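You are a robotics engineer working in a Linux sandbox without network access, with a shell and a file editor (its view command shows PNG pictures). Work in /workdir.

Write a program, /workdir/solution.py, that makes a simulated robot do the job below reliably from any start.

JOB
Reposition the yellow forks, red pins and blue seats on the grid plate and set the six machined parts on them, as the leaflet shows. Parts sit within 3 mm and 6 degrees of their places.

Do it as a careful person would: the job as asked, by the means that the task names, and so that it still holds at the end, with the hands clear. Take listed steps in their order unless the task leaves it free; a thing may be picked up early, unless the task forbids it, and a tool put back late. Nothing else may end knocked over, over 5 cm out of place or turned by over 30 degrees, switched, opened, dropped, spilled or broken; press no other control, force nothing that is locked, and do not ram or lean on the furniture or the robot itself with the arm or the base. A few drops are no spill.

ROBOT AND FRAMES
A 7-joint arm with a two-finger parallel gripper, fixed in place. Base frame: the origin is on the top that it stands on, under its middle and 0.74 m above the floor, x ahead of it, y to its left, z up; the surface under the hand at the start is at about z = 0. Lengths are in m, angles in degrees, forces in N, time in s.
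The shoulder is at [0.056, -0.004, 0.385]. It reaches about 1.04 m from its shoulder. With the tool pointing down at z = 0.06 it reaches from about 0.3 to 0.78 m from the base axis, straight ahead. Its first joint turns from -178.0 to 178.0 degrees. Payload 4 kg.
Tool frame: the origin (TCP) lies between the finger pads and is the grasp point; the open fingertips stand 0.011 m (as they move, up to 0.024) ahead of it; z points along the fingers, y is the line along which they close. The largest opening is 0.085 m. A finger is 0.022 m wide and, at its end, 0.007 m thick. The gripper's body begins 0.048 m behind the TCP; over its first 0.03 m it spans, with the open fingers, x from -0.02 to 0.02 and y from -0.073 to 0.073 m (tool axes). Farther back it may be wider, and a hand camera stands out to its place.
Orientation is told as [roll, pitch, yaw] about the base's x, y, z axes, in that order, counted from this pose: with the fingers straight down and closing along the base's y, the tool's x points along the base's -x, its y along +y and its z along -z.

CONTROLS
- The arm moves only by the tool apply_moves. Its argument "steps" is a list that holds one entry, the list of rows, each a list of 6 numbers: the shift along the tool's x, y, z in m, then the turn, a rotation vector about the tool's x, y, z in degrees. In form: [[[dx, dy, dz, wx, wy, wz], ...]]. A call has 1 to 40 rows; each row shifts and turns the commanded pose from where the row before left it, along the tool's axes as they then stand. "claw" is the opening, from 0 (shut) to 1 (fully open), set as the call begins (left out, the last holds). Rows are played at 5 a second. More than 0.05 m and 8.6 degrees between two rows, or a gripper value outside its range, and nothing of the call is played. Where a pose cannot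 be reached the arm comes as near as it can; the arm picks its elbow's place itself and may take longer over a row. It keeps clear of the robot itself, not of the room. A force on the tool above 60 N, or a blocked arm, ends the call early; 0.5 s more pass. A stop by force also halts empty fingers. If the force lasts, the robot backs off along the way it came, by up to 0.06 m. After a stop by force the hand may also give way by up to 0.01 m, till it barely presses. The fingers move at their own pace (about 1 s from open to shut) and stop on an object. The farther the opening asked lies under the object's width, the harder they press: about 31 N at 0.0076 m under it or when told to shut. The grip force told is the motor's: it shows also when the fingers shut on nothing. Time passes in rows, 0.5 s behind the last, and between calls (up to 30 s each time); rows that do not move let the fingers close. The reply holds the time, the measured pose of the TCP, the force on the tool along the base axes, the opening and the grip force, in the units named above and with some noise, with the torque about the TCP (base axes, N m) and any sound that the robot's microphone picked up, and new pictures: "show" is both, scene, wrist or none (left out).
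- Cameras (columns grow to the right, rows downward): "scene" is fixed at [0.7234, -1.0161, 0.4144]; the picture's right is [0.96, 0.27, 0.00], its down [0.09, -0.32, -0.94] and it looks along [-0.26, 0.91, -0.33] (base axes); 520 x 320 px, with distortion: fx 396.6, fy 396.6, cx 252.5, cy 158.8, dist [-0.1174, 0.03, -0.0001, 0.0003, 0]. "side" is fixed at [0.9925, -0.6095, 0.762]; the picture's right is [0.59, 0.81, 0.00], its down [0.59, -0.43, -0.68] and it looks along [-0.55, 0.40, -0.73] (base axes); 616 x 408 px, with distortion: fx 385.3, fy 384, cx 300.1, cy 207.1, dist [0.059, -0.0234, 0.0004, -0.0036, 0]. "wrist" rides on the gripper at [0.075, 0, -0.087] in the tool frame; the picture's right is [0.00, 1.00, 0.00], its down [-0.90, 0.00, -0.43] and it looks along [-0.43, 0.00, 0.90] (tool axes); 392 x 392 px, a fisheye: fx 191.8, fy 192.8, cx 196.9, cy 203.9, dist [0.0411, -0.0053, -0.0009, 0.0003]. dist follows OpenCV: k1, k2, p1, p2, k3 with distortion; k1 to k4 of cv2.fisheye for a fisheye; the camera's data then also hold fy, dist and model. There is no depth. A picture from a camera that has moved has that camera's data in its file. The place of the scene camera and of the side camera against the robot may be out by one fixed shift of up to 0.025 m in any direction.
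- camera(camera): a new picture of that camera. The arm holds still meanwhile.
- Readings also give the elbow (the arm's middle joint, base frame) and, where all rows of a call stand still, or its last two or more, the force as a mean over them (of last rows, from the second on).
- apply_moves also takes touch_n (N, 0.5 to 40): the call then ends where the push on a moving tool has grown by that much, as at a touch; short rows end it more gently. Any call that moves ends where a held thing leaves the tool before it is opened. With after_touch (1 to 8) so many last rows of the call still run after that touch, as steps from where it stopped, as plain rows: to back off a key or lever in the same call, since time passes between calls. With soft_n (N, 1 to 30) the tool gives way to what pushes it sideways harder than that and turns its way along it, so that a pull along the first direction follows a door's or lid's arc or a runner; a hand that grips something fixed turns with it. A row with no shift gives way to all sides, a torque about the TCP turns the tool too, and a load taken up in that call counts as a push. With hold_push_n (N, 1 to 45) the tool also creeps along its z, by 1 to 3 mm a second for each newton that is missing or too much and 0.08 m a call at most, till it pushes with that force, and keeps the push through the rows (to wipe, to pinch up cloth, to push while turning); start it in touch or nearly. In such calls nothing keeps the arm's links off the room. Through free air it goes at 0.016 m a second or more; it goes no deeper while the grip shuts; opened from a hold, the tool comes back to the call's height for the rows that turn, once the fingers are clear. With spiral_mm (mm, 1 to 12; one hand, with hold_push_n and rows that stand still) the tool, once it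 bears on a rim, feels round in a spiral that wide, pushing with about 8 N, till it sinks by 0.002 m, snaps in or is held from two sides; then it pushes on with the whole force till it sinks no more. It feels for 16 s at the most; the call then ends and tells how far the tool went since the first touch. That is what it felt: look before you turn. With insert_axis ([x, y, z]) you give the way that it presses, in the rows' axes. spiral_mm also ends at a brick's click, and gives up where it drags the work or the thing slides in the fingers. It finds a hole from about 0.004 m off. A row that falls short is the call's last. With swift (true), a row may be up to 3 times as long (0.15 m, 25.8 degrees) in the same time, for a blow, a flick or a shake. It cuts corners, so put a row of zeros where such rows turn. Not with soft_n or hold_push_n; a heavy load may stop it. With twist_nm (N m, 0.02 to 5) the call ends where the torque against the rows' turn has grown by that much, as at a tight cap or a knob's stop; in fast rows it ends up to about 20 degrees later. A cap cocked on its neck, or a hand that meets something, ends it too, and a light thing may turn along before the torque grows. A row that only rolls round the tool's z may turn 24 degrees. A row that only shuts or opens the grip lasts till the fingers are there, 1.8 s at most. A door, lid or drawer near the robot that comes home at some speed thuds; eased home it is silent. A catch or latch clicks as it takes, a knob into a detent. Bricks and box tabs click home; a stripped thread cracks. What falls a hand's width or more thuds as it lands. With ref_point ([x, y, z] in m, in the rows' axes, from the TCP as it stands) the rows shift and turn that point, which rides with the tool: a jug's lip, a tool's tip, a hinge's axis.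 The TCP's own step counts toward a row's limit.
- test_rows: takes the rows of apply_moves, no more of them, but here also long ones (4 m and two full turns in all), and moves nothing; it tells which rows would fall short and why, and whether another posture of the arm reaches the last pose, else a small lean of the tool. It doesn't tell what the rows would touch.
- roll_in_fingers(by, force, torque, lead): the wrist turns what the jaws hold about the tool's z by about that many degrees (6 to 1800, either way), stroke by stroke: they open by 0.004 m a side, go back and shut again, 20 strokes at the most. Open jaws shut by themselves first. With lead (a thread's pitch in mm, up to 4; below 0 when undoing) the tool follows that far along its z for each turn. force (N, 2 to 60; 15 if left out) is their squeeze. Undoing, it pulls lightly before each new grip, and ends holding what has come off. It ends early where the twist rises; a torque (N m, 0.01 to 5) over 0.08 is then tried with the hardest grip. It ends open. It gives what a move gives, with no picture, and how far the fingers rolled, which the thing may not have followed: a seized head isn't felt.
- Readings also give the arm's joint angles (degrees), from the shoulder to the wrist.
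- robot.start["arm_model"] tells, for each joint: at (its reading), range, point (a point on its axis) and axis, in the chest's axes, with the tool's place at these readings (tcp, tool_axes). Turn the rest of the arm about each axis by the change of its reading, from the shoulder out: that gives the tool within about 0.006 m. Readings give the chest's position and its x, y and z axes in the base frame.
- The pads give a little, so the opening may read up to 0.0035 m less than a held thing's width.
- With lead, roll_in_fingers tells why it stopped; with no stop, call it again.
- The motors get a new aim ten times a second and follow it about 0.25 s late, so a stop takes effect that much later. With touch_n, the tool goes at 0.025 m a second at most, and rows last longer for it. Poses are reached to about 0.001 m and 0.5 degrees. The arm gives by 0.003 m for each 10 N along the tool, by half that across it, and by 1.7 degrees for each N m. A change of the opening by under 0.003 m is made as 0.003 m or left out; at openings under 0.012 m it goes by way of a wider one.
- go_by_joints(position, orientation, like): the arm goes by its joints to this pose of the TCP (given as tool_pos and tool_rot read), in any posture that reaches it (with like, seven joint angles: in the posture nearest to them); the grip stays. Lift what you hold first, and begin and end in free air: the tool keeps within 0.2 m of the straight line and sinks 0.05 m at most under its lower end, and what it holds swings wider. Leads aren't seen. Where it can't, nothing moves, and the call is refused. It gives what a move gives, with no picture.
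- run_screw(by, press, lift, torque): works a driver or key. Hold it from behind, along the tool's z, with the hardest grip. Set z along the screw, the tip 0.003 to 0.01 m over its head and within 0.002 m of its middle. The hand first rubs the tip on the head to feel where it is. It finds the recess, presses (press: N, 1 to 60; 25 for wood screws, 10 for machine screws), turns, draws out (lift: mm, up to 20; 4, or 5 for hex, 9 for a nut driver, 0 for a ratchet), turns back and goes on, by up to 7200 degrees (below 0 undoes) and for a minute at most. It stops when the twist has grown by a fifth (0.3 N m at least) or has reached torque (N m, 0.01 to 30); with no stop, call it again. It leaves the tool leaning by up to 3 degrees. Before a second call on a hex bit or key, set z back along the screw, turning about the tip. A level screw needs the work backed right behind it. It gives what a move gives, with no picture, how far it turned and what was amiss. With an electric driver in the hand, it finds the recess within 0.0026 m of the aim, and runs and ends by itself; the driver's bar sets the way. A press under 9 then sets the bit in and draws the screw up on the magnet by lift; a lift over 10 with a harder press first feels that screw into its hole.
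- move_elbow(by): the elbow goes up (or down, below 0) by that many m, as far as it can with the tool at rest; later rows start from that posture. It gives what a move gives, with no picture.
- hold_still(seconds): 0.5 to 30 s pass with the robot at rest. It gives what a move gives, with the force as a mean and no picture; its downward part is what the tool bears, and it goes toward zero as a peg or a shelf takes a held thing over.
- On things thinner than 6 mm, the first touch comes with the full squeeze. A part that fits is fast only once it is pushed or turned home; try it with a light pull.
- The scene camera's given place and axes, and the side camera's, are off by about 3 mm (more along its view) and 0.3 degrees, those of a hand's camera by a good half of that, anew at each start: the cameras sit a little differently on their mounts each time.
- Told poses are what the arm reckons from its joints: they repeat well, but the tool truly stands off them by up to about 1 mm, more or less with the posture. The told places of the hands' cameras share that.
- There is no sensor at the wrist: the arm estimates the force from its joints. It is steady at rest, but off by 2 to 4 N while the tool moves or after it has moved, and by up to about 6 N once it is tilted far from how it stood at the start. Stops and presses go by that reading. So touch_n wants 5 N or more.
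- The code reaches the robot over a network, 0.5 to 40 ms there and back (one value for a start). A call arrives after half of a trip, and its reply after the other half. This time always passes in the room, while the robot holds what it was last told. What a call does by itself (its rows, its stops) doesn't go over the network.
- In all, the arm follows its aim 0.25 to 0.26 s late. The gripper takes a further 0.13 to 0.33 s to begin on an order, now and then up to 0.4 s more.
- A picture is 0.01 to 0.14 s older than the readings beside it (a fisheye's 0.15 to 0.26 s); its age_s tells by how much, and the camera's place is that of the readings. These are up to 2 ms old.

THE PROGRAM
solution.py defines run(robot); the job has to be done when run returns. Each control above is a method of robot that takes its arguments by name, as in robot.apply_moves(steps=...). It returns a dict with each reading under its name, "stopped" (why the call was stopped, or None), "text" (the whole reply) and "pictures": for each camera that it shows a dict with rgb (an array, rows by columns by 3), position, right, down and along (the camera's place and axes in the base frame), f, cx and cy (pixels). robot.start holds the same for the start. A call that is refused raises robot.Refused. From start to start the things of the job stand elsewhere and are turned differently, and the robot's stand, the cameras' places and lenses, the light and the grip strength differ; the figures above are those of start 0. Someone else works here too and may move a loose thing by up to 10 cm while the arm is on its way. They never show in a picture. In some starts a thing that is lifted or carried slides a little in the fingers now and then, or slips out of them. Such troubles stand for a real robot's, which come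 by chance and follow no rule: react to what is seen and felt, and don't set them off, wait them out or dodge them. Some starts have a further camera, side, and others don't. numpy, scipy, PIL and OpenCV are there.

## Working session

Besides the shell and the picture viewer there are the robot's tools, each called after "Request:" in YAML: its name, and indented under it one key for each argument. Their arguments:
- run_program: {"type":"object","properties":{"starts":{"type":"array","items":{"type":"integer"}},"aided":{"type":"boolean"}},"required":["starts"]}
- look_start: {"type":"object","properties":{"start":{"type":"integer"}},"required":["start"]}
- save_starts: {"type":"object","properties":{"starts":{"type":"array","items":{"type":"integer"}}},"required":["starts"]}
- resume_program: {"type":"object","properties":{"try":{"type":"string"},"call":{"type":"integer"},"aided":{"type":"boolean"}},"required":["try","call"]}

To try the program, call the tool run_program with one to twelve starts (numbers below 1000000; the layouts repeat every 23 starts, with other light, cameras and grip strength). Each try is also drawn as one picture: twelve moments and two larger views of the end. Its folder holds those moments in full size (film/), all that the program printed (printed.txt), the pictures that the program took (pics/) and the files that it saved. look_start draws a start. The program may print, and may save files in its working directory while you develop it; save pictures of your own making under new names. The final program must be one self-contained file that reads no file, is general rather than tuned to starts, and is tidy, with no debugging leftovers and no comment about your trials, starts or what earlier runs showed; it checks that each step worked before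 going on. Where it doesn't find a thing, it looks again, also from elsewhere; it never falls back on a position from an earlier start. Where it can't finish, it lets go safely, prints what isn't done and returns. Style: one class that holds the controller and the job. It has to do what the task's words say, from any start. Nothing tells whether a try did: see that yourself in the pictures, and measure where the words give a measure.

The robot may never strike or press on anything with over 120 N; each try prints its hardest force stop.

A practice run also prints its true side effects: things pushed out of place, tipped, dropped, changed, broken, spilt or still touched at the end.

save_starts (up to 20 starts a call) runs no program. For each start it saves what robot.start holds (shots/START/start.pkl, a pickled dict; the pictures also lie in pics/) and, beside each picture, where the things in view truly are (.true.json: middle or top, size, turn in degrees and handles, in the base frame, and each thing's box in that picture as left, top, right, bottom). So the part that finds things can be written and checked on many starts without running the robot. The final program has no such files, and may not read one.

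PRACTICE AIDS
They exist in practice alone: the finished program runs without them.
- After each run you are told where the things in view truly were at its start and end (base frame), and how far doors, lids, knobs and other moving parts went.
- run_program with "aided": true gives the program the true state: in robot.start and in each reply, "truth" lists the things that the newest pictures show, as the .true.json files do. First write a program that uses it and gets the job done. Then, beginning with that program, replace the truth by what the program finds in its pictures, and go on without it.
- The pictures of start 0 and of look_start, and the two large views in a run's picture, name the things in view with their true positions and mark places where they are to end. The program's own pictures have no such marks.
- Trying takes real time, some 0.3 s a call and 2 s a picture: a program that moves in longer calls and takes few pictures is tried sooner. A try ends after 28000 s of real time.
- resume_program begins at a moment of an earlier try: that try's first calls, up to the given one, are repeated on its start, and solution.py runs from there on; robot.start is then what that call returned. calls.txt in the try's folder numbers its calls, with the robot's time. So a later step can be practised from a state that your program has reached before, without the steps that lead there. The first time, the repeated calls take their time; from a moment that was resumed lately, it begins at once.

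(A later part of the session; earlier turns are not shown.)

```bash
cd /workdir && cat src/a_head.py src/b_shapes.py src/c_cam.py
```

```text
"""Sets up the fixture plate as its leaflet shows.

Every thing is found by fitting its shape to the hand camera's pictures.  A
grip is chosen that suits both where the thing lies and where it belongs; if
there is none, the thing is first set down somewhere handier.  The thing in the
hand and the plate's holes are measured in one picture just before it goes in,
and every step is checked by eye before the next.  Poses are 4 x 4 matrices in
the base frame, lengths are in metres.
"""
import functools
import itertools
from types import SimpleNamespace as Record

import cv2
import numpy as np
from scipy.optimize import least_squares
from scipy.spatial.transform import Rotation

MM = 0.001
X, Y, Z = np.eye(3)
DOWN = np.diag([-1.0, 1.0, -1.0])


# ---------------------------------------------------------------- geometry

def unit(v):
    v = np.asarray(v, float)
    return v / (np.linalg.norm(v, axis=-1, keepdims=True) + 1e-12)


def turn(axis, degrees):
    """Rotation matrix (or a stack of them) about an axis."""
    a = np.radians(degrees)[..., None, None]
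    K = np.cross(np.eye(3), unit(axis))
    return np.eye(3) + np.sin(a) * K + (1 - np.cos(a)) * (K @ K)


def pose(R=np.eye(3), p=(0, 0, 0)):
    R, p = np.asarray(R, float), np.asarray(p, float)
    T = np.zeros(np.broadcast_shapes(R.shape[:-2], p.shape[:-1]) + (4, 4))
    T[..., :3, :3], T[..., :3, 3], T[..., 3, 3] = R, p, 1
    return T


def inverse(T):
    R = np.swapaxes(T[..., :3, :3], -1, -2)
    return pose(R, -(R @ T[..., :3, 3:])[..., 0])


def carry(T, points):
    """The points (n x 3) moved by a pose, or by each of a stack of poses."""
    points = np.asarray(points, float)
    if T.ndim == 2:
        return points @ T[:3, :3].T + T[:3, 3]
    if points.ndim == 1:
        return T[..., :3, :3] @ points + T[..., :3, 3]
    return points @ np.swapaxes(T[..., :3, :3], -1, -2) + T[..., None, :3, 3]


def shifted(T, by):
    return pose(T[..., :3, :3], T[..., :3, 3] + by)


def small_pose(x):
    """The pose given by a shift and a rotation vector."""
    return pose(Rotation.from_rotvec(x[3:6]).as_matrix(), x[:3])


def rotation_vector(R):
    return Rotation.from_matrix(R).as_rotvec()


def angle_between(a, b):
    return np.degrees(np.arccos(np.clip(np.sum(unit(a) * unit(b), -1), -1, 1)))


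def twist(A, B):
    """The angle by which two poses differ."""
    return np.degrees(np.arccos(np.clip((np.sum(A[..., :3, :3] * B[..., :3, :3], (-1, -2)) - 1) / 2, -1, 1)))


def heading(v):
    return np.degrees(np.arctan2(v[..., 1], v[..., 0]))


def wrap(degrees):
    return (degrees + 180) % 360 - 180


# ---------------------------------------------------------------- the things
# A thing is a few prisms, in mm, standing upright on the origin, x along it.

def rectangle(x0, x1, y0, y1):
    return np.array([[x0, y0], [x1, y0], [x1, y1], [x0, y1]], float)


def arc(x, y, radius, start, end, count):
    a = np.radians(np.linspace(start, end, count))
    return np.stack([x + radius * np.cos(a), y + radius * np.sin(a)], 1)


def disc(radius, x=0, y=0, sides=36):
    return arc(x, y, radius, 0, 360, sides + 1)[:-1]


def prism(outline, axis, low, high, colour):
    frame = {"x": [Y, Z, X], "y": [X, Z, Y], "z": [X, Y, Z]}[axis]
    return Record(outline=outline * MM, frame=np.array(frame), low=low * MM, high=high * MM, colour=colour)


def prism_distance(part, points):
    """Signed distance from the points to a prism."""
    step, size = 0.25 * MM, 800
    mask = np.zeros((size, size), np.uint8)
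    cv2.fillPoly(mask, [np.round((part.outline / step + size / 2) * 16).astype(np.int32)], 1, shift=4)
    flat = (cv2.distanceTransform(1 - mask, cv2.DIST_L2, 5) - cv2.distanceTransform(mask, cv2.DIST_L2, 5)) * step
    local = points @ part.frame.T
    across = sample(flat, local[..., :2] / step + size / 2, 0.1)
    along = np.maximum(part.low - local[..., 2], local[..., 2] - part.high)
    return np.maximum(across, along)


def prism_edges(part, spacing=2.5 * MM):
    """Points on a prism's edges: place, direction and the two faces' normals."""
    a, b = part.outline, np.roll(part.outline, -1, 0)
    tangents = np.c_[unit(b - a), np.zeros(len(a))]
    normals = np.cross(tangents, Z)
    rows = []
    for k in range(len(a)):
        count = max(1, round(np.linalg.norm(b[k] - a[k]) / spacing))
        for s, (w, cap) in itertools.product((np.arange(count) + 0.5) / count, ((part.low, -Z), (part.high, Z))):
            rows.append([np.r_[a[k] + s * (b[k] - a[k]), w], tangents[k], normals[k], cap])
        count = max(1, round((part.high - part.low) / spacing))
        for s in (np.arange(count) + 0.5) / count:
            rows.append([np.r_[a[k], part.low + s * (part.high - part.low)], Z, normals[k - 1], normals[k]])
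    return np.array(rows) @ part.frame


def make_shape(parts, bores=()):
    """Everything that is needed to see, grip and avoid a thing.

    bores are the mouths of its holes: middle (mm), outward normal, radius (mm).
    """
    edges, colours = [], []
    for part in parts:
        e = prism_edges(part)
        outside = e[:, 0] + unit(e[:, 2] + e[:, 3]) * 0.4 * MM
        free = np.ones(len(e), bool)
        for other in parts:
            if other is not part:
                free &= prism_distance(other, outside) > 0.45 * MM
        edges.append(e[free])
        colours += [part.colour] * free.sum()
    for middle, normal, radius in bores:
        ring = turn(normal, np.arange(0, 360, 20)) @ unit(np.cross(normal, [1, 1, 1]))
        edges.append(np.stack([(middle + ring * radius) * MM, np.cross(normal, ring), -ring, ring * 0 + normal], 1))
        colours += ["bore"] * len(ring)
    edges = np.concatenate(edges)
    low = np.round(edges[:, 0].min(0), 3) - 3 * MM
    high = edges[:, 0].max(0) + 3.5 * MM
    cells = np.stack(np.meshgrid(*[np.arange(a, b, MM) for a, b in zip(low, high)], indexing="ij"), -1)
    each = np.stack([prism_distance(part, cells) for part in parts])
    field = each.min(0)
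    skin = (field < 0) & (field > -1.2 * MM)
    main = parts[0].colour
    core = each[[part.colour == main for part in parts]].min(0)
    inner = cells[(core < -1.5 * MM) & (core > -3 * MM)]
    return Record(edges=edges, colours=np.array(colours), colour=main, low=low, field=field,
                  middle=(edges[:, 0].min(0) + edges[:, 0].max(0)) / 2,
                  sharp=np.sum(edges[:, 2] * edges[:, 3], 1) < 0.7,
                  skin=spread(np.r_[edges[:, 0], cells[skin]], 260), inner=spread(inner, 48),
                  bare=cells[skin & (core > 0.5 * MM)], solid=cells[skin])


def spread(points, count):
    """Some of the points, as far apart from each other as can be."""
    chosen, gaps = [], np.linalg.norm(points - points.mean(0), axis=1)
    for k in range(count):
        chosen.append(points[np.argmax(gaps)])
        new = np.linalg.norm(points - chosen[-1], axis=1)
        gaps = np.minimum(gaps, new) if k else new
    return np.array(chosen)


def depth_in(shape, points):
    """How deep the points (in the thing's frame) lie inside it; below 0 outside."""
    index = np.clip(np.round((points - shape.low) / MM).astype(int), 0, np.array(shape.field.shape) - 1)
    return -shape.field[index[..., 0], index[..., 1], index[..., 2]]


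def make_shapes():
    upright = np.r_[[[-34, 22.3], [34, 22.3]], arc(27.5, 68.5, 6.5, 0, 90, 5), [[12.5, 75], [9, 71.5]],
                    arc(0, 60, 9, 0, -180, 9), [[-9, 71.5], [-12.5, 75]], arc(-27.5, 68.5, 6.5, 90, 180, 5)]
    boss = np.r_[[[-18, 9.7], [18, 9.7]], arc(8, 34, 10, 0, 90, 4), arc(-8, 34, 10, 90, 180, 4)]
    shapes = {
        "fork": make_shape([prism(rectangle(-40, 40, -13.6, 22), "z", 13, 22.3, "yellow"),
                            prism(upright, "y", 8.3, 22, "yellow"),
                            prism(disc(4.7, -30, sides=16), "z", 0.5, 13, "metal"),
                            prism(disc(4.7, 30, sides=16), "z", 0.5, 13, "metal")],
                           [((x, -1.7, 22.3), Z, 3.75) for x in (-30, 30)]),
        "pin": make_shape([prism(disc(11.85), "z", 13, 28.2, "red"), prism(disc(4.9, sides=16), "z", 0.3, 13, "metal"),
                           prism(disc(3.8, sides=16), "z", 28.2, 43, "metal"),
                           prism(disc(2, sides=8), "z", 43, 46.5, "metal")]),
        "seat": make_shape([prism(disc(18.9), "z", 12.7, 35.4, "blue"), prism(disc(5.1, sides=16), "z", 0.3, 12.7, "metal")],
                           [((0, 0, 35.4), Z, 15.6)]),
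        "shaft": make_shape([prism(disc(13.86, sides=6), "x", -35, 35, "brass"),
                             prism(disc(7.75, sides=24), "x", -59.6, -35, "brass"),
                             prism(disc(7.75, sides=24), "x", 35, 59.6, "brass")]),
        "pillow block": make_shape([prism(rectangle(-42, 42, -16, 16), "z", 0.3, 9.7, "metal"),
                                    prism(boss, "y", -16, 16, "metal")],
                                   [((x, 0, z), n, 4.6) for x in (-30, 30) for z, n in ((0.3, -Z), (9.7, Z))]
                                   + [((0, 16 * s, 26), s * Y, 8.5) for s in (-1, 1)]),
        "tie bar": make_shape([prism(rectangle(-53.7, 53.7, -10.9, 10.9), "z", 0, 15, "black")],
                              [((x, 0, z), n, 4.5) for x in (-42.5, 42.5) for z, n in ((0, -Z), (15, Z))]),
    }
    for name, colour in (("brass bush", "brass"), ("steel bush", "metal"), ("nylon bush", "metal")):
        shapes[name] = make_shape([prism(disc(17), "z", 29.6, 38.6, colour), prism(disc(14), "z", 0, 29.6, colour)],
                                  [((0, 0, 38.6), Z, 6.9), ((0, 0, 0), -Z, 6.9)])
    for kind, shape in shapes.items():
        shape.ways, shape.grips = resting(kind, shape), make_grips(kind, shape)
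    return shapes


# ---------------------------------------------------------------- pictures

def make_view(picture, mount=np.eye(4), tool=None, opening=0.0):
    """A picture with its camera's pose (mount corrects the told one) and the hand that it rides on."""
    u, _, vt = np.linalg.svd(np.stack([picture[k] for k in ("right", "down", "along")], 1))
    told = pose(u @ vt, picture["position"])
    return Record(rgb=np.asarray(picture["rgb"])[..., :3], told=told, T=told @ mount, tool=tool, opening=opening,
                  plate=None, f=np.array([picture["f"], picture.get("fy", picture["f"])]),
                  c=np.array([picture["cx"], picture["cy"]]),
                  dist=np.array(picture.get("dist", np.zeros(5)), float),
                  fisheye=picture.get("model") == "fisheye")


def project(view, points):
    x = (np.asarray(points) - view.T[:3, 3]) @ view.T[:3, :3]
    k = view.dist
    if view.fisheye:
        r = np.hypot(x[..., 0], x[..., 1]) + 1e-12
        a = np.arctan2(r, x[..., 2])
        s = np.minimum(a * a, 3.0)
        gain = a * (1 + s * (k[0] + s * (k[1] + s * (k[2] + s * k[3])))) / r
    else:
        depth = np.maximum(x[..., 2], 1e-3)
        s = np.minimum((x[..., 0] ** 2 + x[..., 1] ** 2) / depth ** 2, 1.5)
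        gain = (1 + s * (k[0] + s * k[1])) / depth
    return x[..., :2] * gain[..., None] * view.f + view.c


def rays(view, pixels):
    """Unit directions, in the base frame, in which the pixels look."""
    d = (np.asarray(pixels, float) - view.c) / view.f
    seen = np.linalg.norm(d, axis=-1) + 1e-12
    k, a = view.dist, seen
    for _ in range(6):
        s = a * a
        a = seen / (1 + s * (k[0] + s * (k[1] + (s * (k[2] + s * k[3]) if view.fisheye else 0))))
    a = a if view.fisheye else np.arctan(a)
    local = np.concatenate([d * (np.sin(a) / seen)[..., None], np.cos(a)[..., None]], -1)
    return local @ view.T[:3, :3].T


def on_level(view, pixels, z):
    """Where the pixels' rays meet the level z (far off if they never do)."""
    d = rays(view, pixels)
    return view.T[:3, 3] + d * ((z - view.T[2, 3]) / np.minimum(d[..., 2], -1e-3))[..., None]


def sample(image, pixels, border=0.0):
    """The image's values at the pixels (any shape x 2), interpolated."""
    flat = np.clip(np.asarray(pixels, np.float32).reshape(-1, 2), -9, 4000)
    count = len(flat)
    flat = np.concatenate([flat, np.zeros((1024 - count % 1024, 2), np.float32)]).reshape(-1, 1024, 2)
    values = cv2.remap(image, flat, None, cv2.INTER_LINEAR, borderValue=(border,) * 4)
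    return values.reshape(-1, *image.shape[2:])[:count].reshape(np.shape(pixels)[:-1] + image.shape[2:])


def level_grid(xs, ys, z):
    gx, gy = np.meshgrid(xs, ys)
    return np.stack([gx, gy, np.full_like(gx, z)], -1)
```

```bash
cd /workdir && cat src/d_plate.py src/e_fit.py
```

```text
# ---------------------------------------------------------------- the plate

PITCH, PLATE_TOP = 60 * MM, 20 * MM
PLATE_HALF = np.array([220, 125]) * MM
PLATE_BOX = np.r_[-PLATE_HALF, -PLATE_TOP], np.r_[PLATE_HALF, -1.5 * MM]
HOLE_NAMES = [column + row for column in "ABCDEFG" for row in "1234"]
HOLES = np.array([[(i - 3) * PITCH, (j - 1.5) * PITCH, 0] for i in range(7) for j in range(4)])
RED_CORNER = np.array([-213, -118, 0]) * MM


def dark_spots(view):
    """Places at the plate's height that look like its holes."""
    step = 2 * MM
    eye = view.T[:3, 3]
    grid = level_grid(np.arange(0.05, 1.1, step), np.arange(-0.85, 0.85, step), PLATE_TOP)
    flat = sample(view.rgb.astype(np.float32), project(view, grid))
    grey = np.log(flat.mean(2) + 8)
    ring = cv2.getStructuringElement(cv2.MORPH_ELLIPSE, (15, 15))
    depth = cv2.GaussianBlur(cv2.morphologyEx(grey, cv2.MORPH_BLACKHAT, ring), (0, 0), 2.5)
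    peak = (depth == cv2.dilate(depth, ring)) & (depth > 0.2)
    peak &= unit(eye - grid)[..., 2] > 0.25
    order = np.argsort(-depth[peak])[:200]
    return grid[peak][order, :2]


def find_plate(view):
    """The plate's pose (x from column A to G, y from row 1 to 4), or None."""
    spots = dark_spots(view) @ [1, 1j]
    apart = spots[None] - spots[:, None]
    best, cells = 0, None
    for i, j in zip(*np.nonzero(np.triu(abs(abs(apart) - PITCH) < 5 * MM))):
        origin, step = spots[i], apart[i, j]
        for reach in (1.5, 3.5, 6.5):
            at = (spots - origin) / step
            near = (abs(at - np.round(at)) < 0.1) & (abs(at) < reach)
            if near.sum() < 4:
                break
            design = np.stack([np.ones(near.sum()), np.round(at[near])], 1)
            origin, step = np.linalg.lstsq(design, spots[near], rcond=None)[0]
        if near.sum() > best and abs(abs(step) - PITCH) < 5 * MM:
            best, cells, lattice = near.sum(), np.round(at[near]), (origin, step)
    if best < 14:
        return None
    windows = []
    for way in (1, 1j):
        c = cells / way
        for a, b in itertools.product(range(-6, 1), range(-3, 1)):
            inside = (c.real > a - 0.5) & (c.real < a + 6.5) & (c.imag > b - 0.5) & (c.imag < b + 3.5)
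            windows.append((inside.sum(), lattice[0] + lattice[1] * way * complex(a + 3, b + 1.5), lattice[1] * way))
    windows.sort(key=lambda w: -w[0])
    if windows[0][0] < max(14, windows[1][0] + 2):
        return None
    _, middle, along = windows[0]
    plates = [pose(turn(Z, np.angle(along, deg=True) + flip), [middle.real, middle.imag, PLATE_TOP])
              for flip in (0, 180)]
    patch = RED_CORNER + level_grid(*[np.linspace(-4 * MM, 4 * MM, 5)] * 2, 0).reshape(-1, 3)
    colours = [sample(view.rgb.astype(np.float32), project(view, carry(T, patch))) for T in plates]
    red = [np.mean(c[:, 0] > 1.35 * np.maximum(c[:, 1], c[:, 2]) + 5) for c in colours]
    if abs(red[0] - red[1]) < 0.25:
        return None
    return plates[int(np.argmax(red))]


def measure_holes(view, plate, reach=6 * MM):
    """Numbers and pixels of the empty holes that the view shows clearly."""
    step, half = 0.5 * MM, 23
    slack = round(reach / step)
    radius = np.hypot(*np.mgrid[-half:half + 1, -half:half + 1]) * step
    template = (soft(radius, 5.7 * MM, MM) + soft(radius, 9 * MM, MM)).astype(np.float32)
    side = np.arange(-half - slack, half + slack + 1) * step
    patch = level_grid(side, side, 0) @ plate[:3, :3].T
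    grey = view.rgb.mean(2, dtype=np.float32)
    holes = carry(plate, HOLES)
    steep = unit(view.T[:3, 3] - holes)[:, 2] > 0.3
    numbers, pixels = [], []
    for k in np.nonzero(steep & in_sight(view, holes))[0]:
        fit = cv2.matchTemplate(sample(grey, project(view, holes[k] + patch)), template, cv2.TM_CCOEFF_NORMED)
        _, top, _, (x, y) = cv2.minMaxLoc(fit)
        if top > 0.85 and 0 < min(x, y) and max(x, y) < 2 * slack:
            lines = (fit[y, x - 1:x + 2], fit[y - 1:y + 2, x])
            fine = [0.5 * (a - c) / min(a + c - 2 * b, -1e-9) for a, b, c in lines]
            numbers.append(k)
            pixels.append(project(view, carry(plate, HOLES[k] + np.r_[np.add([x, y], fine) - slack, 0] * step)))
    return np.array(numbers, int), np.reshape(pixels, (-1, 2))


def calibrate(views, plate):
    """The plate's pose and the hand camera's true mount, from the holes in several views."""
    seen = [(view, *measure_holes(view, plate, 10 * MM)) for view in views]
    seen = [s for s in seen if len(s[1]) >= 6]
    doubt = np.r_[[20, 20, 0.3, 20], [1.5] * 3, [3] * 3, np.tile([0.5] * 3 + [0.7] * 3, len(seen))] * MM

    def place(x):
        return plate @ small_pose(np.r_[x[:3], 0, 0, x[3]])

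    def misfit(x):
        errors = [x / doubt * 0.15]
        for k, (view, numbers, pixels) in enumerate(seen):
            moved = Record(**{**vars(view), "T": view.told @ small_pose(x[4:10]) @ small_pose(x[10 + 6 * k:])})
            errors.append((project(moved, carry(place(x), HOLES[numbers])) - pixels).ravel())
        return np.concatenate(errors)

    x = least_squares(misfit, np.zeros(len(doubt)), x_scale=doubt, loss="soft_l1", f_scale=0.4).x
    return place(x), small_pose(x[4:10])


def plate_as_seen(view, plate):
    """The plate's pose according to this view, which shares the arm's small errors."""
    numbers, pixels = measure_holes(view, plate, 4 * MM)
    if len(numbers) < 3:
        return plate
    pivot = pose(p=HOLES[numbers].mean(0))
    doubt = np.array([1.5, 1.5, 1.2, 1.5, 1.5, 2]) * MM

    def place(x):
        return plate @ pivot @ small_pose(x) @ inverse(pivot)

    def misfit(x):
        return np.r_[x / doubt * 0.2, (project(view, carry(place(x), HOLES[numbers])) - pixels).ravel()]

    return place(least_squares(misfit, np.zeros(6), x_scale=doubt, loss="soft_l1", f_scale=0.3).x)


# ---------------------------------------------------------------- seeing things

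def soft(value, edge, width):
    """0 well below the edge, 1 well above it."""
    return np.clip((value - edge) / width + 0.5, 0, 1)


def local_mean(values, weights, sigma):
    """At each pixel, the weighted mean of the values round it."""
    small = cv2.resize(np.dstack([values * weights, weights]).astype(np.float32), None, fx=0.25, fy=0.25,
                       interpolation=cv2.INTER_AREA)
    both = cv2.resize(cv2.GaussianBlur(small, (0, 0), sigma / 4) + 1e-3 * cv2.GaussianBlur(small, (0, 0), sigma),
                      values.shape[::-1])
    return both[..., 0] / (both[..., 1] + 1e-9)


def classify(view, white):
    """Adds to the view, for each colour, how much each pixel has of it."""
    view.image = view.rgb.astype(np.float32) / white.astype(np.float32)
    r, g, b = np.log(cv2.GaussianBlur(view.image, (0, 0), 0.6) + 4).transpose(2, 0, 1)
    red = soft(r - g, 0.45, 0.3) * soft(b - g, -0.35, 0.2)
    blue = soft(b - (r + g) / 2, 0.3, 0.25)
    yellow = soft((r + g) / 2 - b, 0.42, 0.25) * soft(r - g, -0.1, 0.1) * soft(g - b, 0.3, 0.2)
    dull = 1 - np.maximum(np.maximum(red, blue), yellow)
    green = g - (r + b) / 2
    bench = soft(green / np.clip(local_mean(green, (green > 0.06) * dull, 12), 0.08, 0.16), 0.55, 0.45) * dull
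    view.maps = {"red": red, "blue": blue, "yellow": yellow, "brass": yellow, "bench": bench,
                 "metal": dull - bench, "black": dull - bench}
    height, width = r.shape
    usable = in_sight(view, on_level(view, np.mgrid[1:width:3, 1:height:3].T, PLATE_TOP))
    view.usable = cv2.resize(cv2.erode(usable.astype(np.float32), np.ones((3, 3), np.uint8)), (width, height))


def hidden(shape, T, points, eye, beyond=False):
    """Whether the thing itself lies between the points and the eye (or anywhere on that line)."""
    steps = np.r_[np.arange(1.5, 20, 1.5), np.arange(20, 100, 3)] * MM
    steps = np.r_[steps, 0, -steps] if beyond else steps
    local = carry(inverse(T), points)
    way = unit(carry(inverse(T), eye) - local)
    return depth_in(shape, local[:, None] + way[:, None] * steps[:, None]).max(1) > (0 if beyond else 0.8 * MM)


def visible_edges(shape, T, view, others=()):
    """The edge points that the view should show, and which of them are outline."""
    eye = view.T[:3, 3]
    points = carry(T, shape.edges[:, 0])
    way = carry(inverse(T), eye) - shape.edges[:, 0]
    front = np.einsum("nkj,nj->nk", shape.edges[:, 2:], unit(way))
    bore = shape.colours == "bore"
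    outline = ((front[:, 0] > 0) != (front[:, 1] > 0)) & ~bore
    keep = np.nonzero(np.where(bore, front[:, 1] > 0.3, outline | ((front.min(1) > 0.15) & shape.sharp)))[0]
    keep = keep[in_sight(view, points[keep])]
    if view.plate is not None:
        to_plate = inverse(view.plate)
        keep = keep[~behind_box(carry(to_plate, eye), carry(to_plate, points[keep]), *PLATE_BOX)]
    for other, place in [(shape, T), *others]:
        keep = keep[~hidden(other, place, points[keep], eye)]
    points, e = points[keep], shape.edges[keep] @ T[:3, :3].T
    out = unit(np.cross(e[:, 1], points - eye))
    out *= np.sign(np.sum(out * np.where(bore[keep, None], e[:, 2], e[:, 2] + e[:, 3]), 1))[:, None]
    pixel = np.linalg.norm(points - eye, axis=1, keepdims=True) / view.f[0]
    outline = outline[keep]
    for other, place in [(shape, T), *others]:
        if other.colour == shape.colour:
            outline &= ~hidden(other, place, points + out * np.maximum(2 * pixel, 1.5 * MM), eye, beyond=True)
    return keep, out, outline


def match_edges(shape, T, view, reach, others=()):
    """For each visible edge point, how far off (in pixels) the picture has that edge."""
    keep, out, outline = visible_edges(shape, T, view, others)
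    points = carry(T, shape.edges[keep, 0])
    pixels = project(view, points)
    along = project(view, points + shape.edges[keep, 1] @ T[:3, :3].T * MM) - pixels
    normals = unit(along[:, ::-1] * [1, -1])
    normals *= np.sign(np.sum(normals * (project(view, points + out * MM) - pixels), 1))[:, None]
    offsets = np.arange(-reach - 2, reach + 2.1, 0.5)
    line = pixels[:, None] + normals[:, None] * offsets[:, None]
    aside = unit(along)[:, None] * 0.7
    profile = (sample(view.image, line + aside) + sample(view.image, line - aside)) / 2
    change = profile[:, 4:-2] - profile[:, 2:-4]
    brightness = profile.mean(2).mean(1, keepdims=True) + 40
    strength = np.linalg.norm(change, axis=2) / brightness
    blurred = np.minimum(0.7 * np.linalg.norm(profile[:, 6:] - profile[:, :-6], axis=2) / brightness, 2 * strength)
    gate = np.ones_like(strength)
    colours = shape.colours[keep]
    for colour in set(colours):
        rows = colours == colour
        if colour == "bore":
            gate[rows] = soft(-change[rows].sum(2), 0, 10) * 0.75 + 0.25
        else:
            rows &= outline
            has = sample(view.maps[colour], line[rows])
            least = 0.02 if colour in ("red", "blue", "yellow") else 0.4
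            gate[rows] = np.maximum(has[:, :-6] - has[:, 6:], least)
    offsets = offsets[3:-3]
    peak = (strength[:, 1:-1] >= strength[:, :-2]) & (strength[:, 1:-1] > strength[:, 2:])
    merit = peak * (np.maximum(strength, blurred).clip(0, 0.5) * gate)[:, 1:-1]
    best = np.argmax(merit * np.exp(-0.5 * (offsets[1:-1] / (0.7 * reach)) ** 2), 1)
    rows = np.arange(len(keep))
    a, b, c = (strength[rows, best + k] for k in range(3))
    off = offsets[best + 1] + 0.25 * (a - c) / np.minimum(a + c - 2 * b, -1e-6)
    main = outline | (colours == "bore")
    weight = soft(merit[rows, best], 0.07, 0.1) * np.where(main, 1, 0.3)
    return Record(points=points, pixels=pixels, normals=normals, off=np.clip(off, -reach, reach), weight=weight, main=main)


def fit_pose(shape, T, views, loose, axes=np.eye(3), reach=6, around=None, others=()):
    """Moves the thing till its edges lie on the pictures'.

    loose tells how far it may well be from the pose around: three shifts (mm)
    and three turns (degrees) along the given axes.  Gives the pose and the
    share of its outline that was found.
    """
    around = T if around is None else around
    stiff = np.diag(1 / np.r_[np.array(loose[:3]) * MM, np.radians(loose[3:])]) @ np.kron(np.eye(2), axes.T)
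    for span in [s for s in (9, 6, 6, 4, 4, 2.5, 2.5) if s <= reach] + [1.5, 1.5]:
        middle = carry(T, shape.middle)
        rows, offs, weights, mains = [], [], [], []
        for view in views:
            m = match_edges(shape, T, view, span, others)
            slope = np.stack([np.sum((project(view, m.points + a * 1e-4) - m.pixels) * m.normals, 1) * 1e4
                              for a in (X, Y, Z)], 1)
            rows.append(np.c_[slope, np.cross(m.points - middle, slope)])
            offs.append(m.off), weights.append(m.weight), mains.append(m.main)
        A, off, weight, main = (np.concatenate(v) for v in (rows, offs, weights, mains))
        if main.sum() < 8:
            return T, 0.0
        gone = np.r_[middle - carry(around, shape.middle), rotation_vector(T[:3, :3] @ around[:3, :3].T)]
        step = np.zeros(6)
        for scale in (1.0, 0.5, 0.3):
            w = weight / (1 + ((off - A @ step) / (scale * span)) ** 2)
            step = np.linalg.solve(A.T @ (A * w[:, None]) + stiff.T @ stiff, A.T @ (w * off) - stiff.T @ stiff @ gone)
        T = pose(p=middle) @ small_pose(step) @ pose(p=-middle) @ T
    found = weight * np.exp(-0.5 * ((off - A @ step) / 0.6) ** 2)
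    return T, float(found[main].mean())


def in_sight(view, points):
    """Whether the points fall within the picture, and neither hand nor stand hides them."""
    pixels = project(view, points)
    height, width = view.rgb.shape[:2]
    inside = np.all((pixels > 4) & (pixels < [width - 5, height - 5]), -1)
    if view.fisheye:
        inside &= np.linalg.norm(pixels - view.c, axis=-1) < 1.04 * view.f[0]
    eye = view.T[:3, 3]
    for low, high in STAND_BOXES:
        inside &= ~behind_box(eye, points, low, high)
    if view.tool is not None:
        to_tool = inverse(view.tool)
        eye, points = carry(to_tool, eye), carry(to_tool, points)
        for low, high, _ in hand_boxes(view.opening + 2 * MM)[:9]:
            inside &= ~behind_box(eye, points, low - [MM, 0, 0], high + [MM, 0, MM])
    return inside
```

```bash
cd /workdir && cat src/f_find.py src/g_arm.py
```

```text
# ---------------------------------------------------------------- finding things

COUNTS = {"fork": 2, "shaft": 1, "seat": 3, "pin": 4, "brass bush": 1, "tie bar": 1, "nylon bush": 1,
          "pillow block": 1, "steel bush": 1}
ROUND = ("pin", "seat", "brass bush", "steel bush", "nylon bush")
LYING = {"fork": [(0, 0), (8, 0), (-8, 0), (-56, 0), (-66, 0), (-90, 0), (56, 0), (66, 0), (113, 0), (0, 90), (0, -90)],
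         "pin": [(0, 0), (90, 0)], "seat": [(0, 0), (90, 0), (180, 0)], "shaft": [(0, 0)],
         "pillow block": [(0, 0), (90, 0), (0, 90), (0, 125)], "tie bar": [(0, 0), (90, 0)],
         **{bush: [(0, 0), (84, 0), (180, 0)] for bush in ROUND[2:]}}
STABLE = {"fork": [(-90, 0), (113, 0)], "pin": [(90, 0)], "seat": [(90, 0)], "shaft": [(0, 0)], "tie bar": [(0, 0)],
          "pillow block": [(0, 0), (90, 0)], **dict.fromkeys(ROUND[2:], [(0, 0), (84, 0)])}
PEGGED, SHANK = ("fork", "pin", "seat"), 13 * MM
LEAFLET_WIDTH, LEAFLET_HEIGHT, LEAFLET_SLOPE = 0.42, 0.27, 2.0
BENCH = np.array([[-0.68, -0.41], [0.68, 0.40]])


def make_thing(kind, shape, T, quality=0.0, merit=0.0):
    """A thing at a pose.  lead tells how sure it is which of its ends is which."""
    return Record(kind=kind, shape=shape, T=T, quality=quality, merit=merit, lead=1.0)


def white_balance(views, plate):
    """The colour cast of the camera, from the grey plate."""
    points = carry(plate, HOLES[:23] + [PITCH / 2, 0, 0])
    colours = np.concatenate([sample(v.rgb.astype(np.float32), project(v, points))[in_sight(v, points)] for v in views])
    return np.exp(np.median(np.log(colours + 4) - np.log(colours + 4).mean(1, keepdims=True), 0))


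def find_leaflet(views, plate):
    """The pose of the middle of the leaflet's foot: the line where the bench stops showing."""
    along = np.arange(-0.4, 0.4, 4 * MM)
    behind = np.arange(0.135, 0.32, MM)
    best, foot = -1, None
    for angle in np.arange(-9, 9.1, 0.75):
        frame = plate @ pose(turn(Z, angle), -PLATE_TOP * Z)
        grid = carry(frame, level_grid(along, behind, 0))
        bench = np.max([sample(v.maps["bench"] * v.usable, project(v, grid)) for v in views], 0)
        step = (bench[:-8] + bench[2:-6] - bench[6:-2] - bench[8:]) / 2
        fit = cv2.blur(step, (round(LEAFLET_WIDTH / (4 * MM)), 1), borderType=cv2.BORDER_CONSTANT)
        _, top, _, (i, j) = cv2.minMaxLoc(fit)
        if top > best:
            best, foot = top, frame @ pose(p=[along[i], behind[j + 4], 0])
    return foot if best > 0.3 else None


def wall_heights(points, plate, leaflet):
    """How high the leaflet and the bench's back stand over the points."""
    local = carry(inverse(leaflet), points)
    lean = np.minimum(local[..., 1] * LEAFLET_SLOPE + 6 * MM, LEAFLET_HEIGHT)
    under = (abs(local[..., 0]) < LEAFLET_WIDTH / 2 + 8 * MM) & (local[..., 1] > -MM)
    return np.where(carry(inverse(plate), points)[..., 1] > BENCH[1, 1], 1.0, lean * under).astype(np.float32)


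def weigh(view, plate, leaflet):
    """Adds to the view, for each colour, what each pixel says for a thing being there and how much it counts."""
    view.plate, pixels = plate, np.mgrid[:view.rgb.shape[1], :view.rgb.shape[0]].T
    ground = on_level(view, pixels, 0)
    low, top = (carry(inverse(plate), p)[..., :2] for p in (ground, on_level(view, pixels, PLATE_TOP)))
    over = [np.all(abs(p) < PLATE_HALF + 4 * MM, -1) for p in (low, top)]
    face = np.all(abs(top) < PLATE_HALF - 24 * MM, -1)
    hole = np.linalg.norm((top + HOLES[0, :2] + PITCH / 2) % PITCH - PITCH / 2, axis=-1) < 11 * MM
    bench = np.all((low > BENCH[0]) & (low < BENCH[1]), -1) & (wall_heights(ground, plate, leaflet) == 0)
    bench &= ~over[0] & ~over[1] & (stand_distance(ground) > 0.01)
    grey = view.image.mean(2)
    bare = face & ~hole & (view.usable * view.maps["metal"] > 0.5)
    filled = np.clip(np.where(bare, grey, local_mean(grey, bare, 10)), 0, 255).astype(np.uint8)
    usual = np.where(face, cv2.medianBlur(filled, 51), local_mean(grey, view.maps["bench"], 25))
    level = view.level = np.log((grey + 6) / (usual + 6))
    odd = np.where(face, soft(abs(level), 0.15, 0.15), 1) * view.maps["metal"]
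    counts = view.usable * (bench + 0.6 * (face & ~hole))
    corner = np.linalg.norm(top - RED_CORNER[:2], axis=-1) < 22 * MM
    says = {"red": (view.maps["red"], view.usable * ~corner), "blue": (view.maps["blue"], view.usable),
            "yellow": (view.maps["yellow"], view.usable), "brass": (view.maps["brass"], view.usable),
            "black": (odd * (1 - soft(level, -0.35, 0.3)), counts), "metal": (odd * soft(level, -0.6, 0.3), counts)}
    view.evidence = {colour: np.dstack([share * weight, weight]).astype(np.float32) for colour, (share, weight) in says.items()}


def colour_share(views, colour, points):
    """How much the views agree that the points have the colour."""
    total = np.zeros(points.shape[:-1] + (2,), np.float32) + [0.04, 0.2]
    for view in views:
        near = 0.1 / np.sum((points - view.T[:3, 3]) ** 2, -1, keepdims=True)
        total += sample(view.evidence[colour], project(view, points)) * np.minimum(near, 3)
    return total[..., 0] / total[..., 1]


def colour_spots(views, colour, middle, reach):
    """Places within reach of a point where something of the colour seems to be."""
    xs, ys = (np.arange(m - reach, m + reach, 5 * MM) for m in middle[:2])
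    share = np.max([colour_share(views, colour, level_grid(xs, ys, z)) for z in (0.012, 0.025, 0.038, 0.055)], 0)
    share = cv2.GaussianBlur(share, (0, 0), 1.2)
    peak = (share == cv2.dilate(share, np.ones((9, 9), np.uint8))) & (share > 0.3)
    return level_grid(xs, ys, 0)[peak][np.argsort(-share[peak])[:14]]


def resting(kind, shape):
    """Every way in which the thing may lie at the origin, with points in it and round it."""
    ways = []
    for roll, pitch in LYING[kind]:
        R = turn(Y, pitch) @ turn(X, roll)
        at = shape.skin @ R.T
        T = pose(R, -np.r_[(R @ shape.middle)[:2], at[:, 2].min()])
        at, inner = carry(T, shape.skin), carry(T, shape.inner)
        if shape.colour == "metal":
            inner = np.array([[*p[:2], at[np.hypot(*(at - p)[:, :2].T) < 6 * MM, 2].max() - MM] for p in inner])
        ring = np.c_[arc(0, 0, 1, 0, 360, 25)[:-1], np.zeros(24)]
        outer = at[np.argmax(at @ ring.T, 0)] + ring * 6 * MM
        yaws = [0] if kind in ROUND and roll % 180 == 0 else np.arange(0, 360 if kind in ("fork", *ROUND) else 180, 15)
        spins = pose(turn(Z, np.array(yaws)))
        usual = roll == pitch == 0 or kind == "fork" and pitch == 0 or kind in ("pin", "seat") and roll == 90
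        ways.append(Record(T=spins @ T, inner=carry(spins, inner), outer=carry(spins, outer),
                           upright=roll == pitch == 0, odd=0 if usual else 0.12))
    return ways


def guesses(kind, shape, views, spot, plate):
    """The likeliest poses of the thing near a spot, going by colour alone."""
    cell, size = 3 * MM, np.ptp(shape.skin, axis=0).max()
    slack = int(max(size * 0.3, 12 * MM) / cell)
    half = slack + int((size * 0.7 + 8 * MM) / cell)
    side = np.arange(-half, half + 1) * cell
    volume = np.stack([colour_share(views, shape.colour, level_grid(side, side, z * cell) + spot)
                       for z in range(int((size + PLATE_TOP) / cell) + 3)])
    strides = np.array([1, len(side), len(side) ** 2])
    shifts = level_grid(*[np.arange(-slack, slack + 1)] * 2, 0).reshape(-1, 3)
    local = abs(carry(inverse(plate), spot + shifts * cell)[:, :2]) - PLATE_HALF
    on_plate = local.max(1) < 0
    found = []
    for way in shape.ways:
        for level in (0, PLATE_TOP, PLATE_TOP - SHANK)[:2 + (way.upright and kind in PEGGED)]:
            places = shifts[on_plate if level else local.max(1) > -0.02 * (kind == "fork")]
            if len(places):
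                starts = (places + [half, half, 0]).astype(int) @ strides
                inner, outer = (volume.ravel()[starts[:, None, None] + np.round((p + level * Z) / cell).astype(int) @ strides]
                                .mean(2) for p in (way.inner, way.outer))
                score = inner - 0.6 * outer - way.odd
                i, j = np.unravel_index(np.argmax(score), score.shape)
                found.append((score[i, j], shifted(way.T[j], spot + places[i] * cell + level * Z)))
    return sorted(found, key=lambda f: -f[0])


def best_views(views, point, count=3):
    """The views that show a point best."""
    seeing = [v for v in views if sample(v.usable, project(v, point[None]))[0] > 0.5]
    return sorted(seeing, key=lambda v: np.linalg.norm(v.T[:3, 3] - point) ** 2 / (v.T[2, 3] - point[2]))[:count]


def overlap(shape, T, other):
    """Whether a thing at the pose T would be inside another."""
    return depth_in(other.shape, carry(inverse(other.T) @ T, shape.skin)).max() > 3 * MM or \
        np.linalg.norm(carry(T, shape.middle) - carry(other.T, other.shape.middle)) < 15 * MM


def turned_round(shape, T):
    """The pose of a lying round thing with its ends the other way round."""
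    middle = carry(T, shape.inner.mean(0) * Z)
    return pose(p=middle) @ pose(turn(Z, 180)) @ pose(p=-middle) @ T


def seen_on(shape, T, points, views, value):
    """The mean, over the views, of value(view) at those of the thing's points that show."""
    points = carry(T, points)
    values = np.concatenate([sample(value(v).astype(np.float32), project(v, points))
                             [in_sight(v, points) & ~hidden(shape, T, points, v.T[:3, 3])] for v in views])
    return values.sum() / (len(values) + 5)


def right_stuff(thing, views):
    """What speaks for a bush being of its kind: nylon is white, steel mirrors the bench."""
    if thing.kind not in ("nylon bush", "steel bush"):
        return 0.0
    wall, ends = (np.concatenate([np.c_[disc(r), np.full(36, z)] for z in heights]) * MM
                  for r, heights in ((14, (10, 18)), (11, (0, 38.6))))
    white = (seen_on(thing.shape, thing.T, wall, views, lambda v: soft(v.maps["metal"] + v.level, 0.2, 0.8) - 0.5)
             + seen_on(thing.shape, thing.T, ends, views, lambda v: soft(v.level, 0.35, 0.3) - 0.5))
    return white * (0.4 if thing.kind == "nylon bush" else -0.4)


def settled(kind, shape, T):
    """The pose near T in which the thing rests squarely on the bench, on the plate or in a hole, or None."""
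    lies = STABLE[kind] + [(0, 0)] if kind == "fork" else LYING[kind]
    ups = np.concatenate([symmetries(kind, 1)[:, :3, :3] @ (turn(Y, pitch) @ turn(X, roll))[2] for roll, pitch in lies])
    up = T[:3, :3] @ ups[np.argmax(ups @ T[2, :3])]
    middle = pose(p=carry(T, shape.middle))
    T = middle @ pose(turn(np.cross(up, Z), angle_between(up, Z))) @ inverse(middle) @ T
    levels = [0, PLATE_TOP]
    if kind in PEGGED and T[2, 2] > 0.9:
        levels = [PLATE_TOP - SHANK] + levels * (kind != "fork")
    gaps = np.array(levels) - carry(T, shape.edges[:, 0])[:, 2].min()
    gap = gaps[np.argmin(abs(gaps))]
    return shifted(T, gap * Z) if angle_between(up, Z) < (5 if kind == "fork" else 12) and abs(gap) < 3.5 * MM else None


def fitted(kind, shape, T, views, reach=4, others=()):
    """The thing as it lies near the pose T, with the merit of its edges and details."""
    tilt = 8 if kind == "fork" else 2
    T, quality = fit_pose(shape, T, views, (5, 5, 1, tilt, tilt, 10), reach=reach, others=others)
    square = settled(kind, shape, T)
    if square is not None:
        square, fit = fit_pose(shape, square, views, (3, 3, 0.02, 0.02, 0.02, 3), reach=2, others=others)
        if fit > quality - (0.15 if kind == "fork" else 0.3):
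            T, quality = square, max(fit, quality)
    ends = seen_on(shape, T, shape.bare[::12], views, lambda v: v.maps["metal"] - v.maps[shape.colour])
    return make_thing(kind, shape, T, quality, quality + ends / 4)


def steel_seen(thing, view):
    """By how much (cm2) the steel outweighs the rest where the view should show the thing's bare ends."""
    points, eye = carry(thing.T, thing.shape.bare), view.T[:3, 3]
    points = points[in_sight(view, points) & ~hidden(thing.shape, thing.T, points, eye)]
    size = 1.2 * MM * view.f[0] / np.linalg.norm(eye - thing.T[:3, 3])
    pixels = np.unique(np.round(project(view, points) / size), axis=0) * size
    return (2 * sample(view.maps["metal"], pixels) - 1).sum() * 0.12 ** 2


def fitted_either_way(kind, shape, T, views, reach, others, lead=0.0):
    """As fitted, but a round thing that lies is also tried with its ends the other way round.

    lead is how far earlier views favoured the present way.
    """
    fit = fitted(kind, shape, T, views, reach, others)
    if kind in ROUND and abs(fit.T[2, 2]) < 0.5:
        rival = fitted(kind, shape, turned_round(shape, fit.T), views, reach, others)
        gain = fit.merit - rival.merit + 0.7 * np.mean([steel_seen(fit, v) - steel_seen(rival, v) for v in views])
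        lead += gain * min(0.17 / np.linalg.norm((views[0].T - fit.T)[:3, 3]), 1)
        fit = fit if lead >= 0 else rival
        fit.lead = min(abs(lead), 1)
    return fit


def candidates(kind, shape, views, spot, plate, others=()):
    """What the thing's pose may be near a spot."""
    views = best_views(views, spot + 0.025 * Z, 4)
    options = guesses(kind, shape, views, spot, plate) if views else []
    found = []
    for score, T in options[:8 if kind == "fork" else 3]:
        if score > max(0.25, options[0][0] - 0.22):
            found.append(fitted_either_way(kind, shape, T, views[:3], 4 if len(views) > 1 else 6, others))
            found[-1].colour = score + right_stuff(found[-1], views[:3])
    return found


def recognise(shapes, wanted, known, views, plate, leaflet, middle, reach):
    """Finds the wanted things (a list of kinds) within reach of a point, apart from the known ones."""
    found = []
    for kinds in (("pin", "seat", "fork"), ("shaft",), ("brass bush",), ("tie bar", "pillow block"), ROUND[3:]):
        options = []
        for kind in set(kinds) & set(wanted):
            for spot in colour_spots(views, shapes[kind].colour, middle, reach):
                taken = any(np.hypot(*(carry(t.T, t.shape.inner) - spot)[:, :2].T).min() < 12 * MM for t in known + found)
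                if not taken and wall_heights(spot, plate, leaflet) < 0.02:
                    options += candidates(kind, shapes[kind], views, spot, plate)
        for option in sorted(options, key=lambda o: -o.merit - o.colour):
            needed = sum(t.kind == option.kind for t in found) < wanted.count(option.kind)
            if needed and option.quality > 0.3 and option.merit + option.colour > 0.8 \
                    and not any(overlap(option.shape, option.T, t) for t in known + found):
                found.append(option)
    return found


# ---------------------------------------------------------------- arm and hand

SHOULDER = np.array([0.06, 0.0, 0.3848])
UPPER_ARM, ELBOW_OFFSET, FOREARM, WRIST_TO_TCP = 0.4208, 0.0118, 0.3144, 0.3095
HALF_TURN = np.diag([-1.0, -1.0, 1.0])
MAX_OPENING = 85 * MM
SLANTS = np.array([turn(Z, way) @ turn(Y, lean) @ turn(Z, spin) @ DOWN for lean in (0, 18, 34, 48)
                   for way in range(0, 360 if lean else 1, 30) for spin in range(0, 360, 30)])


def forward(q):
    """Tool pose, elbow and wrist for joint angles."""
    upper_arm = turn(Z, q[..., 0]) @ turn(Y, q[..., 1])
    forearm = upper_arm @ turn(Z, -q[..., 2]) @ turn(Y, q[..., 3])
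    elbow = SHOULDER + upper_arm @ [0, -ELBOW_OFFSET, UPPER_ARM]
    wrist = elbow + forearm @ [0, ELBOW_OFFSET, FOREARM]
    R = forearm @ turn(Z, -q[..., 4]) @ turn(Y, q[..., 5]) @ turn(Z, -q[..., 6]) @ HALF_TURN
    return pose(R, wrist + WRIST_TO_TCP * R[..., 2]), elbow, wrist


def postures(T):
    """The two elbow-up postures (n x 2 x 7) for tool poses, and how strained each is."""
    T = T.reshape(-1, 4, 4)
    w = T[:, :3, 3] - WRIST_TO_TCP * T[:, :3, 2] - SHOULDER
    cosine = (np.sum(w * w, 1) - UPPER_ARM ** 2 - FOREARM ** 2) / (2 * UPPER_ARM * FOREARM)
    bend = np.arccos(np.clip(cosine, -1, 1))
    out = np.hypot(w[:, 0], w[:, 1])
    lean = np.arctan2(out, w[:, 2]) - np.arctan2(FOREARM * np.sin(bend), UPPER_ARM + FOREARM * np.cos(bend))
    M = turn(Y, -np.degrees(lean + bend)) @ turn(Z, -heading(w)) @ T[:, :3, :3] @ HALF_TURN
    q = np.degrees(np.stack([np.arctan2(w[:, 1], w[:, 0]), lean, 0 * bend, bend, -np.arctan2(M[:, 1, 2], M[:, 0, 2]),
                             np.arccos(np.clip(M[:, 2, 2], -1, 1)), -np.arctan2(M[:, 2, 1], -M[:, 2, 0])], 1))
    q = np.stack([q, wrap(q * [1, 1, 1, 1, 1, -1, 1] + [0, 0, 0, 0, 180, 0, 180])], 1)
    a = abs(q)
    spare = np.min([150 - a[..., 0], 120 - a[..., 1], a[..., 3] - 12, 142 - a[..., 3],
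                    167 - a[..., 4], 113 - a[..., 5], 167 - a[..., 6]], 0)
    strain = np.clip(1 - spare / 15, 0, 1) + 0.8 * np.clip(1 - a[..., 5] / 22, 0, 1)
    return q, np.where((spare > 0) & (out > 0.12)[:, None], strain, np.inf)


def tip_reach(width):
    """How far the fingertips stand ahead of the TCP at an opening."""
    return 11 * MM + 0.95 * (np.sqrt(0.0571 ** 2 - (width / 2 - 0.0049) ** 2) - 0.043)


def hand_boxes(width):
    """The hand as boxes in the tool frame: two corners and a spacing for points on it."""
    w, tip = width / 2 / MM, tip_reach(width) / MM
    finger = [((-11, w, tip - 6), (11, w + 7.5, tip), 6), ((-11, w, tip - 38), (11, w + 13.5, tip - 6), 8),
              ((-19, w + 2, -50), (19, w + 32, tip - 36), 10), ((-19, 0, -100), (19, max(w + 31, 68), -48), 12)]
    mirrored = [((a[0], -b[1], a[2]), (b[0], -a[1], b[2]), s) for a, b, s in finger]
    body = [((-34, -34, -165), (34, 34, -100), 14), ((-56, -17, -127), (38, 17, -86), 14),
            ((63, -16, -122), (97, 16, -85), 12), ((36, -46, -172), (81, 46, -136), 16)]
    return [(np.array(a) * MM, np.array(b) * MM, s * MM) for a, b, s in finger + mirrored + body]


@functools.lru_cache(64)
def hand_points(width, boxes=range(12)):
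    """Points all over the hand's surface."""
    points = []
    for low, high, spacing in (hand_boxes(width)[k] for k in boxes):
        axes = [np.linspace(a, b, int(np.ceil((b - a) / spacing)) + 1) for a, b in zip(low, high)]
        cells = np.stack(np.meshgrid(*axes), -1).reshape(-1, 3)
        points.append(cells[np.any(np.isclose(cells, low) | np.isclose(cells, high), 1)])
    return np.concatenate(points)


def behind_box(eye, points, low, high):
    """Whether the line from the eye to each point passes through a box."""
    way = points - eye
    way = np.where(abs(way) < 1e-9, 1e-9, way)
    a, b = (low - eye) / way, (high - eye) / way
    enter, leave = np.minimum(a, b).max(-1), np.maximum(a, b).min(-1)
    return (enter < leave) & (enter < 1) & (leave > 0)


# ---------------------------------------------------------------- the room

PLATFORM = np.array([[-0.09, -0.135, 0.068], [0.125, 0.235, 0.1]])
COLUMNS = [((0, 0), 0.115, 0.07), ((-0.05, 0.185), 0.035, 2.0), (SHOULDER[:2], 0.06, 0.45)]
STAND_BOXES = [PLATFORM] + [np.array([[x - r, y - r, 0.07], [x + r, y + r, top]]) for (x, y), r, top in COLUMNS[1:]]
CELL, MAP_CORNER, MAP_SIZE = 2 * MM, np.array([-0.5, -1.0]), (1000, 900)
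MARGINS, FLOOR_GAP = np.array([2, 5, 10, 24]) * MM, 1.2 * MM


def stand_distance(points):
    """How far the points are from the robot's own stand."""
    gap = np.linalg.norm(np.maximum(np.maximum(PLATFORM[0] - points, points - PLATFORM[1]), 0), axis=-1)
    for middle, radius, top in COLUMNS:
        aside = np.hypot(points[..., 0] - middle[0], points[..., 1] - middle[1]) - radius
        gap = np.minimum(gap, np.maximum(aside, points[..., 2] - top))
    return gap


def map_cells(points):
    cells = ((points[..., :2] - MAP_CORNER) / CELL + 0.5).astype(np.int32)
    return np.clip(cells[..., 1], 0, MAP_SIZE[0] - 1), np.clip(cells[..., 0], 0, MAP_SIZE[1] - 1)


def map_grid(z=0.0):
    return level_grid(*[MAP_CORNER[k] + CELL * np.arange(MAP_SIZE[1 - k]) for k in (0, 1)], z)


def widened(heights, by):
    if by > 6 * CELL:
        coarse = cv2.dilate(heights, np.ones((4, 4), np.uint8), anchor=(0, 0))[::4, ::4]
        return np.kron(widened(coarse, by / 4) if by <= 24 * CELL else widened(widened(coarse, by / 8), by / 8),
                       np.ones((4, 4), np.float32))
    return cv2.dilate(heights, cv2.getStructuringElement(cv2.MORPH_ELLIPSE, (2 * round(by / CELL) + 1,) * 2))


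def make_room(floor, walls, solids):
    """Height maps of all that is in the way, with growing margins round it."""
    tops = walls.copy()
    for points in solids:
        np.maximum.at(tops, map_cells(points), points[:, 2].astype(np.float32))
    tops[tops <= 0] = -1
    layers = [np.maximum(widened(floor, min(m, 4 * MM)) + FLOOR_GAP, widened(tops, m) + m) for m in MARGINS[:3]]
    both = np.maximum(tops, floor)
    return Record(floor=floor, tops=both, layers=np.stack(layers, -1).astype(np.float32),
                  transit=widened(both, MARGINS[3]) + MARGINS[3], arm=widened(both, 0.056) + 0.05)


def crowding(room, points):
    """How tightly sets of points (n x m x 3) pass what is in the way: 0 if freely, inf if not at all."""
    under = (room.layers[map_cells(points)] > points[..., 2:]).any(1)
    cost = np.where(under[:, 0], np.inf, under[:, 1] * 1.5 + under[:, 2] * 0.5)
    near = np.isfinite(cost) & (points[..., 0].min(1) < PLATFORM[1, 0] + 0.03)
    gap = stand_distance(points[near]).min(1, initial=1)
    cost[near] += np.where(gap < 5 * MM, np.inf, 2 * np.clip(1 - gap / 0.025, 0, 1))
    return cost


def arm_clear(room, q):
    """Whether the arm's links, in each posture, keep off the room and the stand."""
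    T, elbow, wrist = forward(q)
    flange = carry(T, [0, 0, -0.19])
    points = np.concatenate([np.linspace(a, b, 5, axis=-2) for a, b in ((elbow, wrist), (wrist, flange))], -2)
    return ((room.arm[map_cells(points)] < points[..., 2]) & (stand_distance(points) > 0.06)).all(-1)


def way_clear(room, qa, qb, points):
    """Whether the hand's points and the arm pass freely as the joints go from qa to qb."""
    q = np.linspace(qa, qb, 2 + int(abs(qb - qa).max() / 2.5))
    at = carry(forward(q)[0], points)
    return bool(np.all(np.maximum(room.transit[map_cells(at)], 0.045) < at[..., 2]) and stand_distance(at).min() > 0.02
                and arm_clear(room, q).all())


def ways_off(T, room, points):
    """Free postures that the hand gets to from a pose by rising, straight or aslant.

    Each comes with a cost, and with whether the joints have room to spare all the way.
    """
    lifts, fine = np.array([0, 0.025, 0.05, 0.08, 0.12, 0.16, 0.21, 0.27, 0.34]), np.arange(0.008, 0.34, 0.008)
    found = []
    for slant in (0, 0.6, -0.6):
        way = Z + slant * unit(T[:3, 3] * [1, 1, 0])
        blocked = np.isinf(crowding(room, carry(shifted(T, fine[:, None] * way), points))) & (slant != 0)
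        q, strain = postures(shifted(T, lifts[:, None] * way))
        for k, w in itertools.product(range(np.sum(lifts < fine[blocked].min(initial=1))), (0, 1)):
            if (k == 0 or np.isfinite(strain[k, w]) or 25 < q[k, w, 3] < 144) and abs(q[k, w] - q[0, w]).max() < 100 \
                    and (k or not slant) and way_clear(room, q[k, w], q[k, w], points):
                found.append((5 * lifts[k] + 2 * abs(slant) + min(strain[:k + 1, w].max(), 1), q[k, w],
                              np.isfinite(strain[:k + 1, w]).all()))
    return found


def find_route(room, points, starts, ends):
    """Postures that lead from one of the starts to one of the ends (each with a cost), clear of everything."""
    pairs = sorted(((abs(b - a).max() / 60 + first + second, a, b) for first, a in starts for second, b in ends),
                   key=lambda pair: pair[0])
    for _, a, b in pairs[:60] + pairs[60::5]:
        if way_clear(room, a, b, points):
            return [a, b]
    for (_, a, b), swing in itertools.product(pairs[::len(pairs) // 25 + 1], (0, -25, 25, -50, 50)):
        via = np.array([(a[0] + b[0]) / 2 + swing, 15, 0, 85, *(a[4:] + b[4:]) / 2])
        if way_clear(room, a, via, points) and way_clear(room, via, b, points):
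            return [a, via, b]
    return None
```

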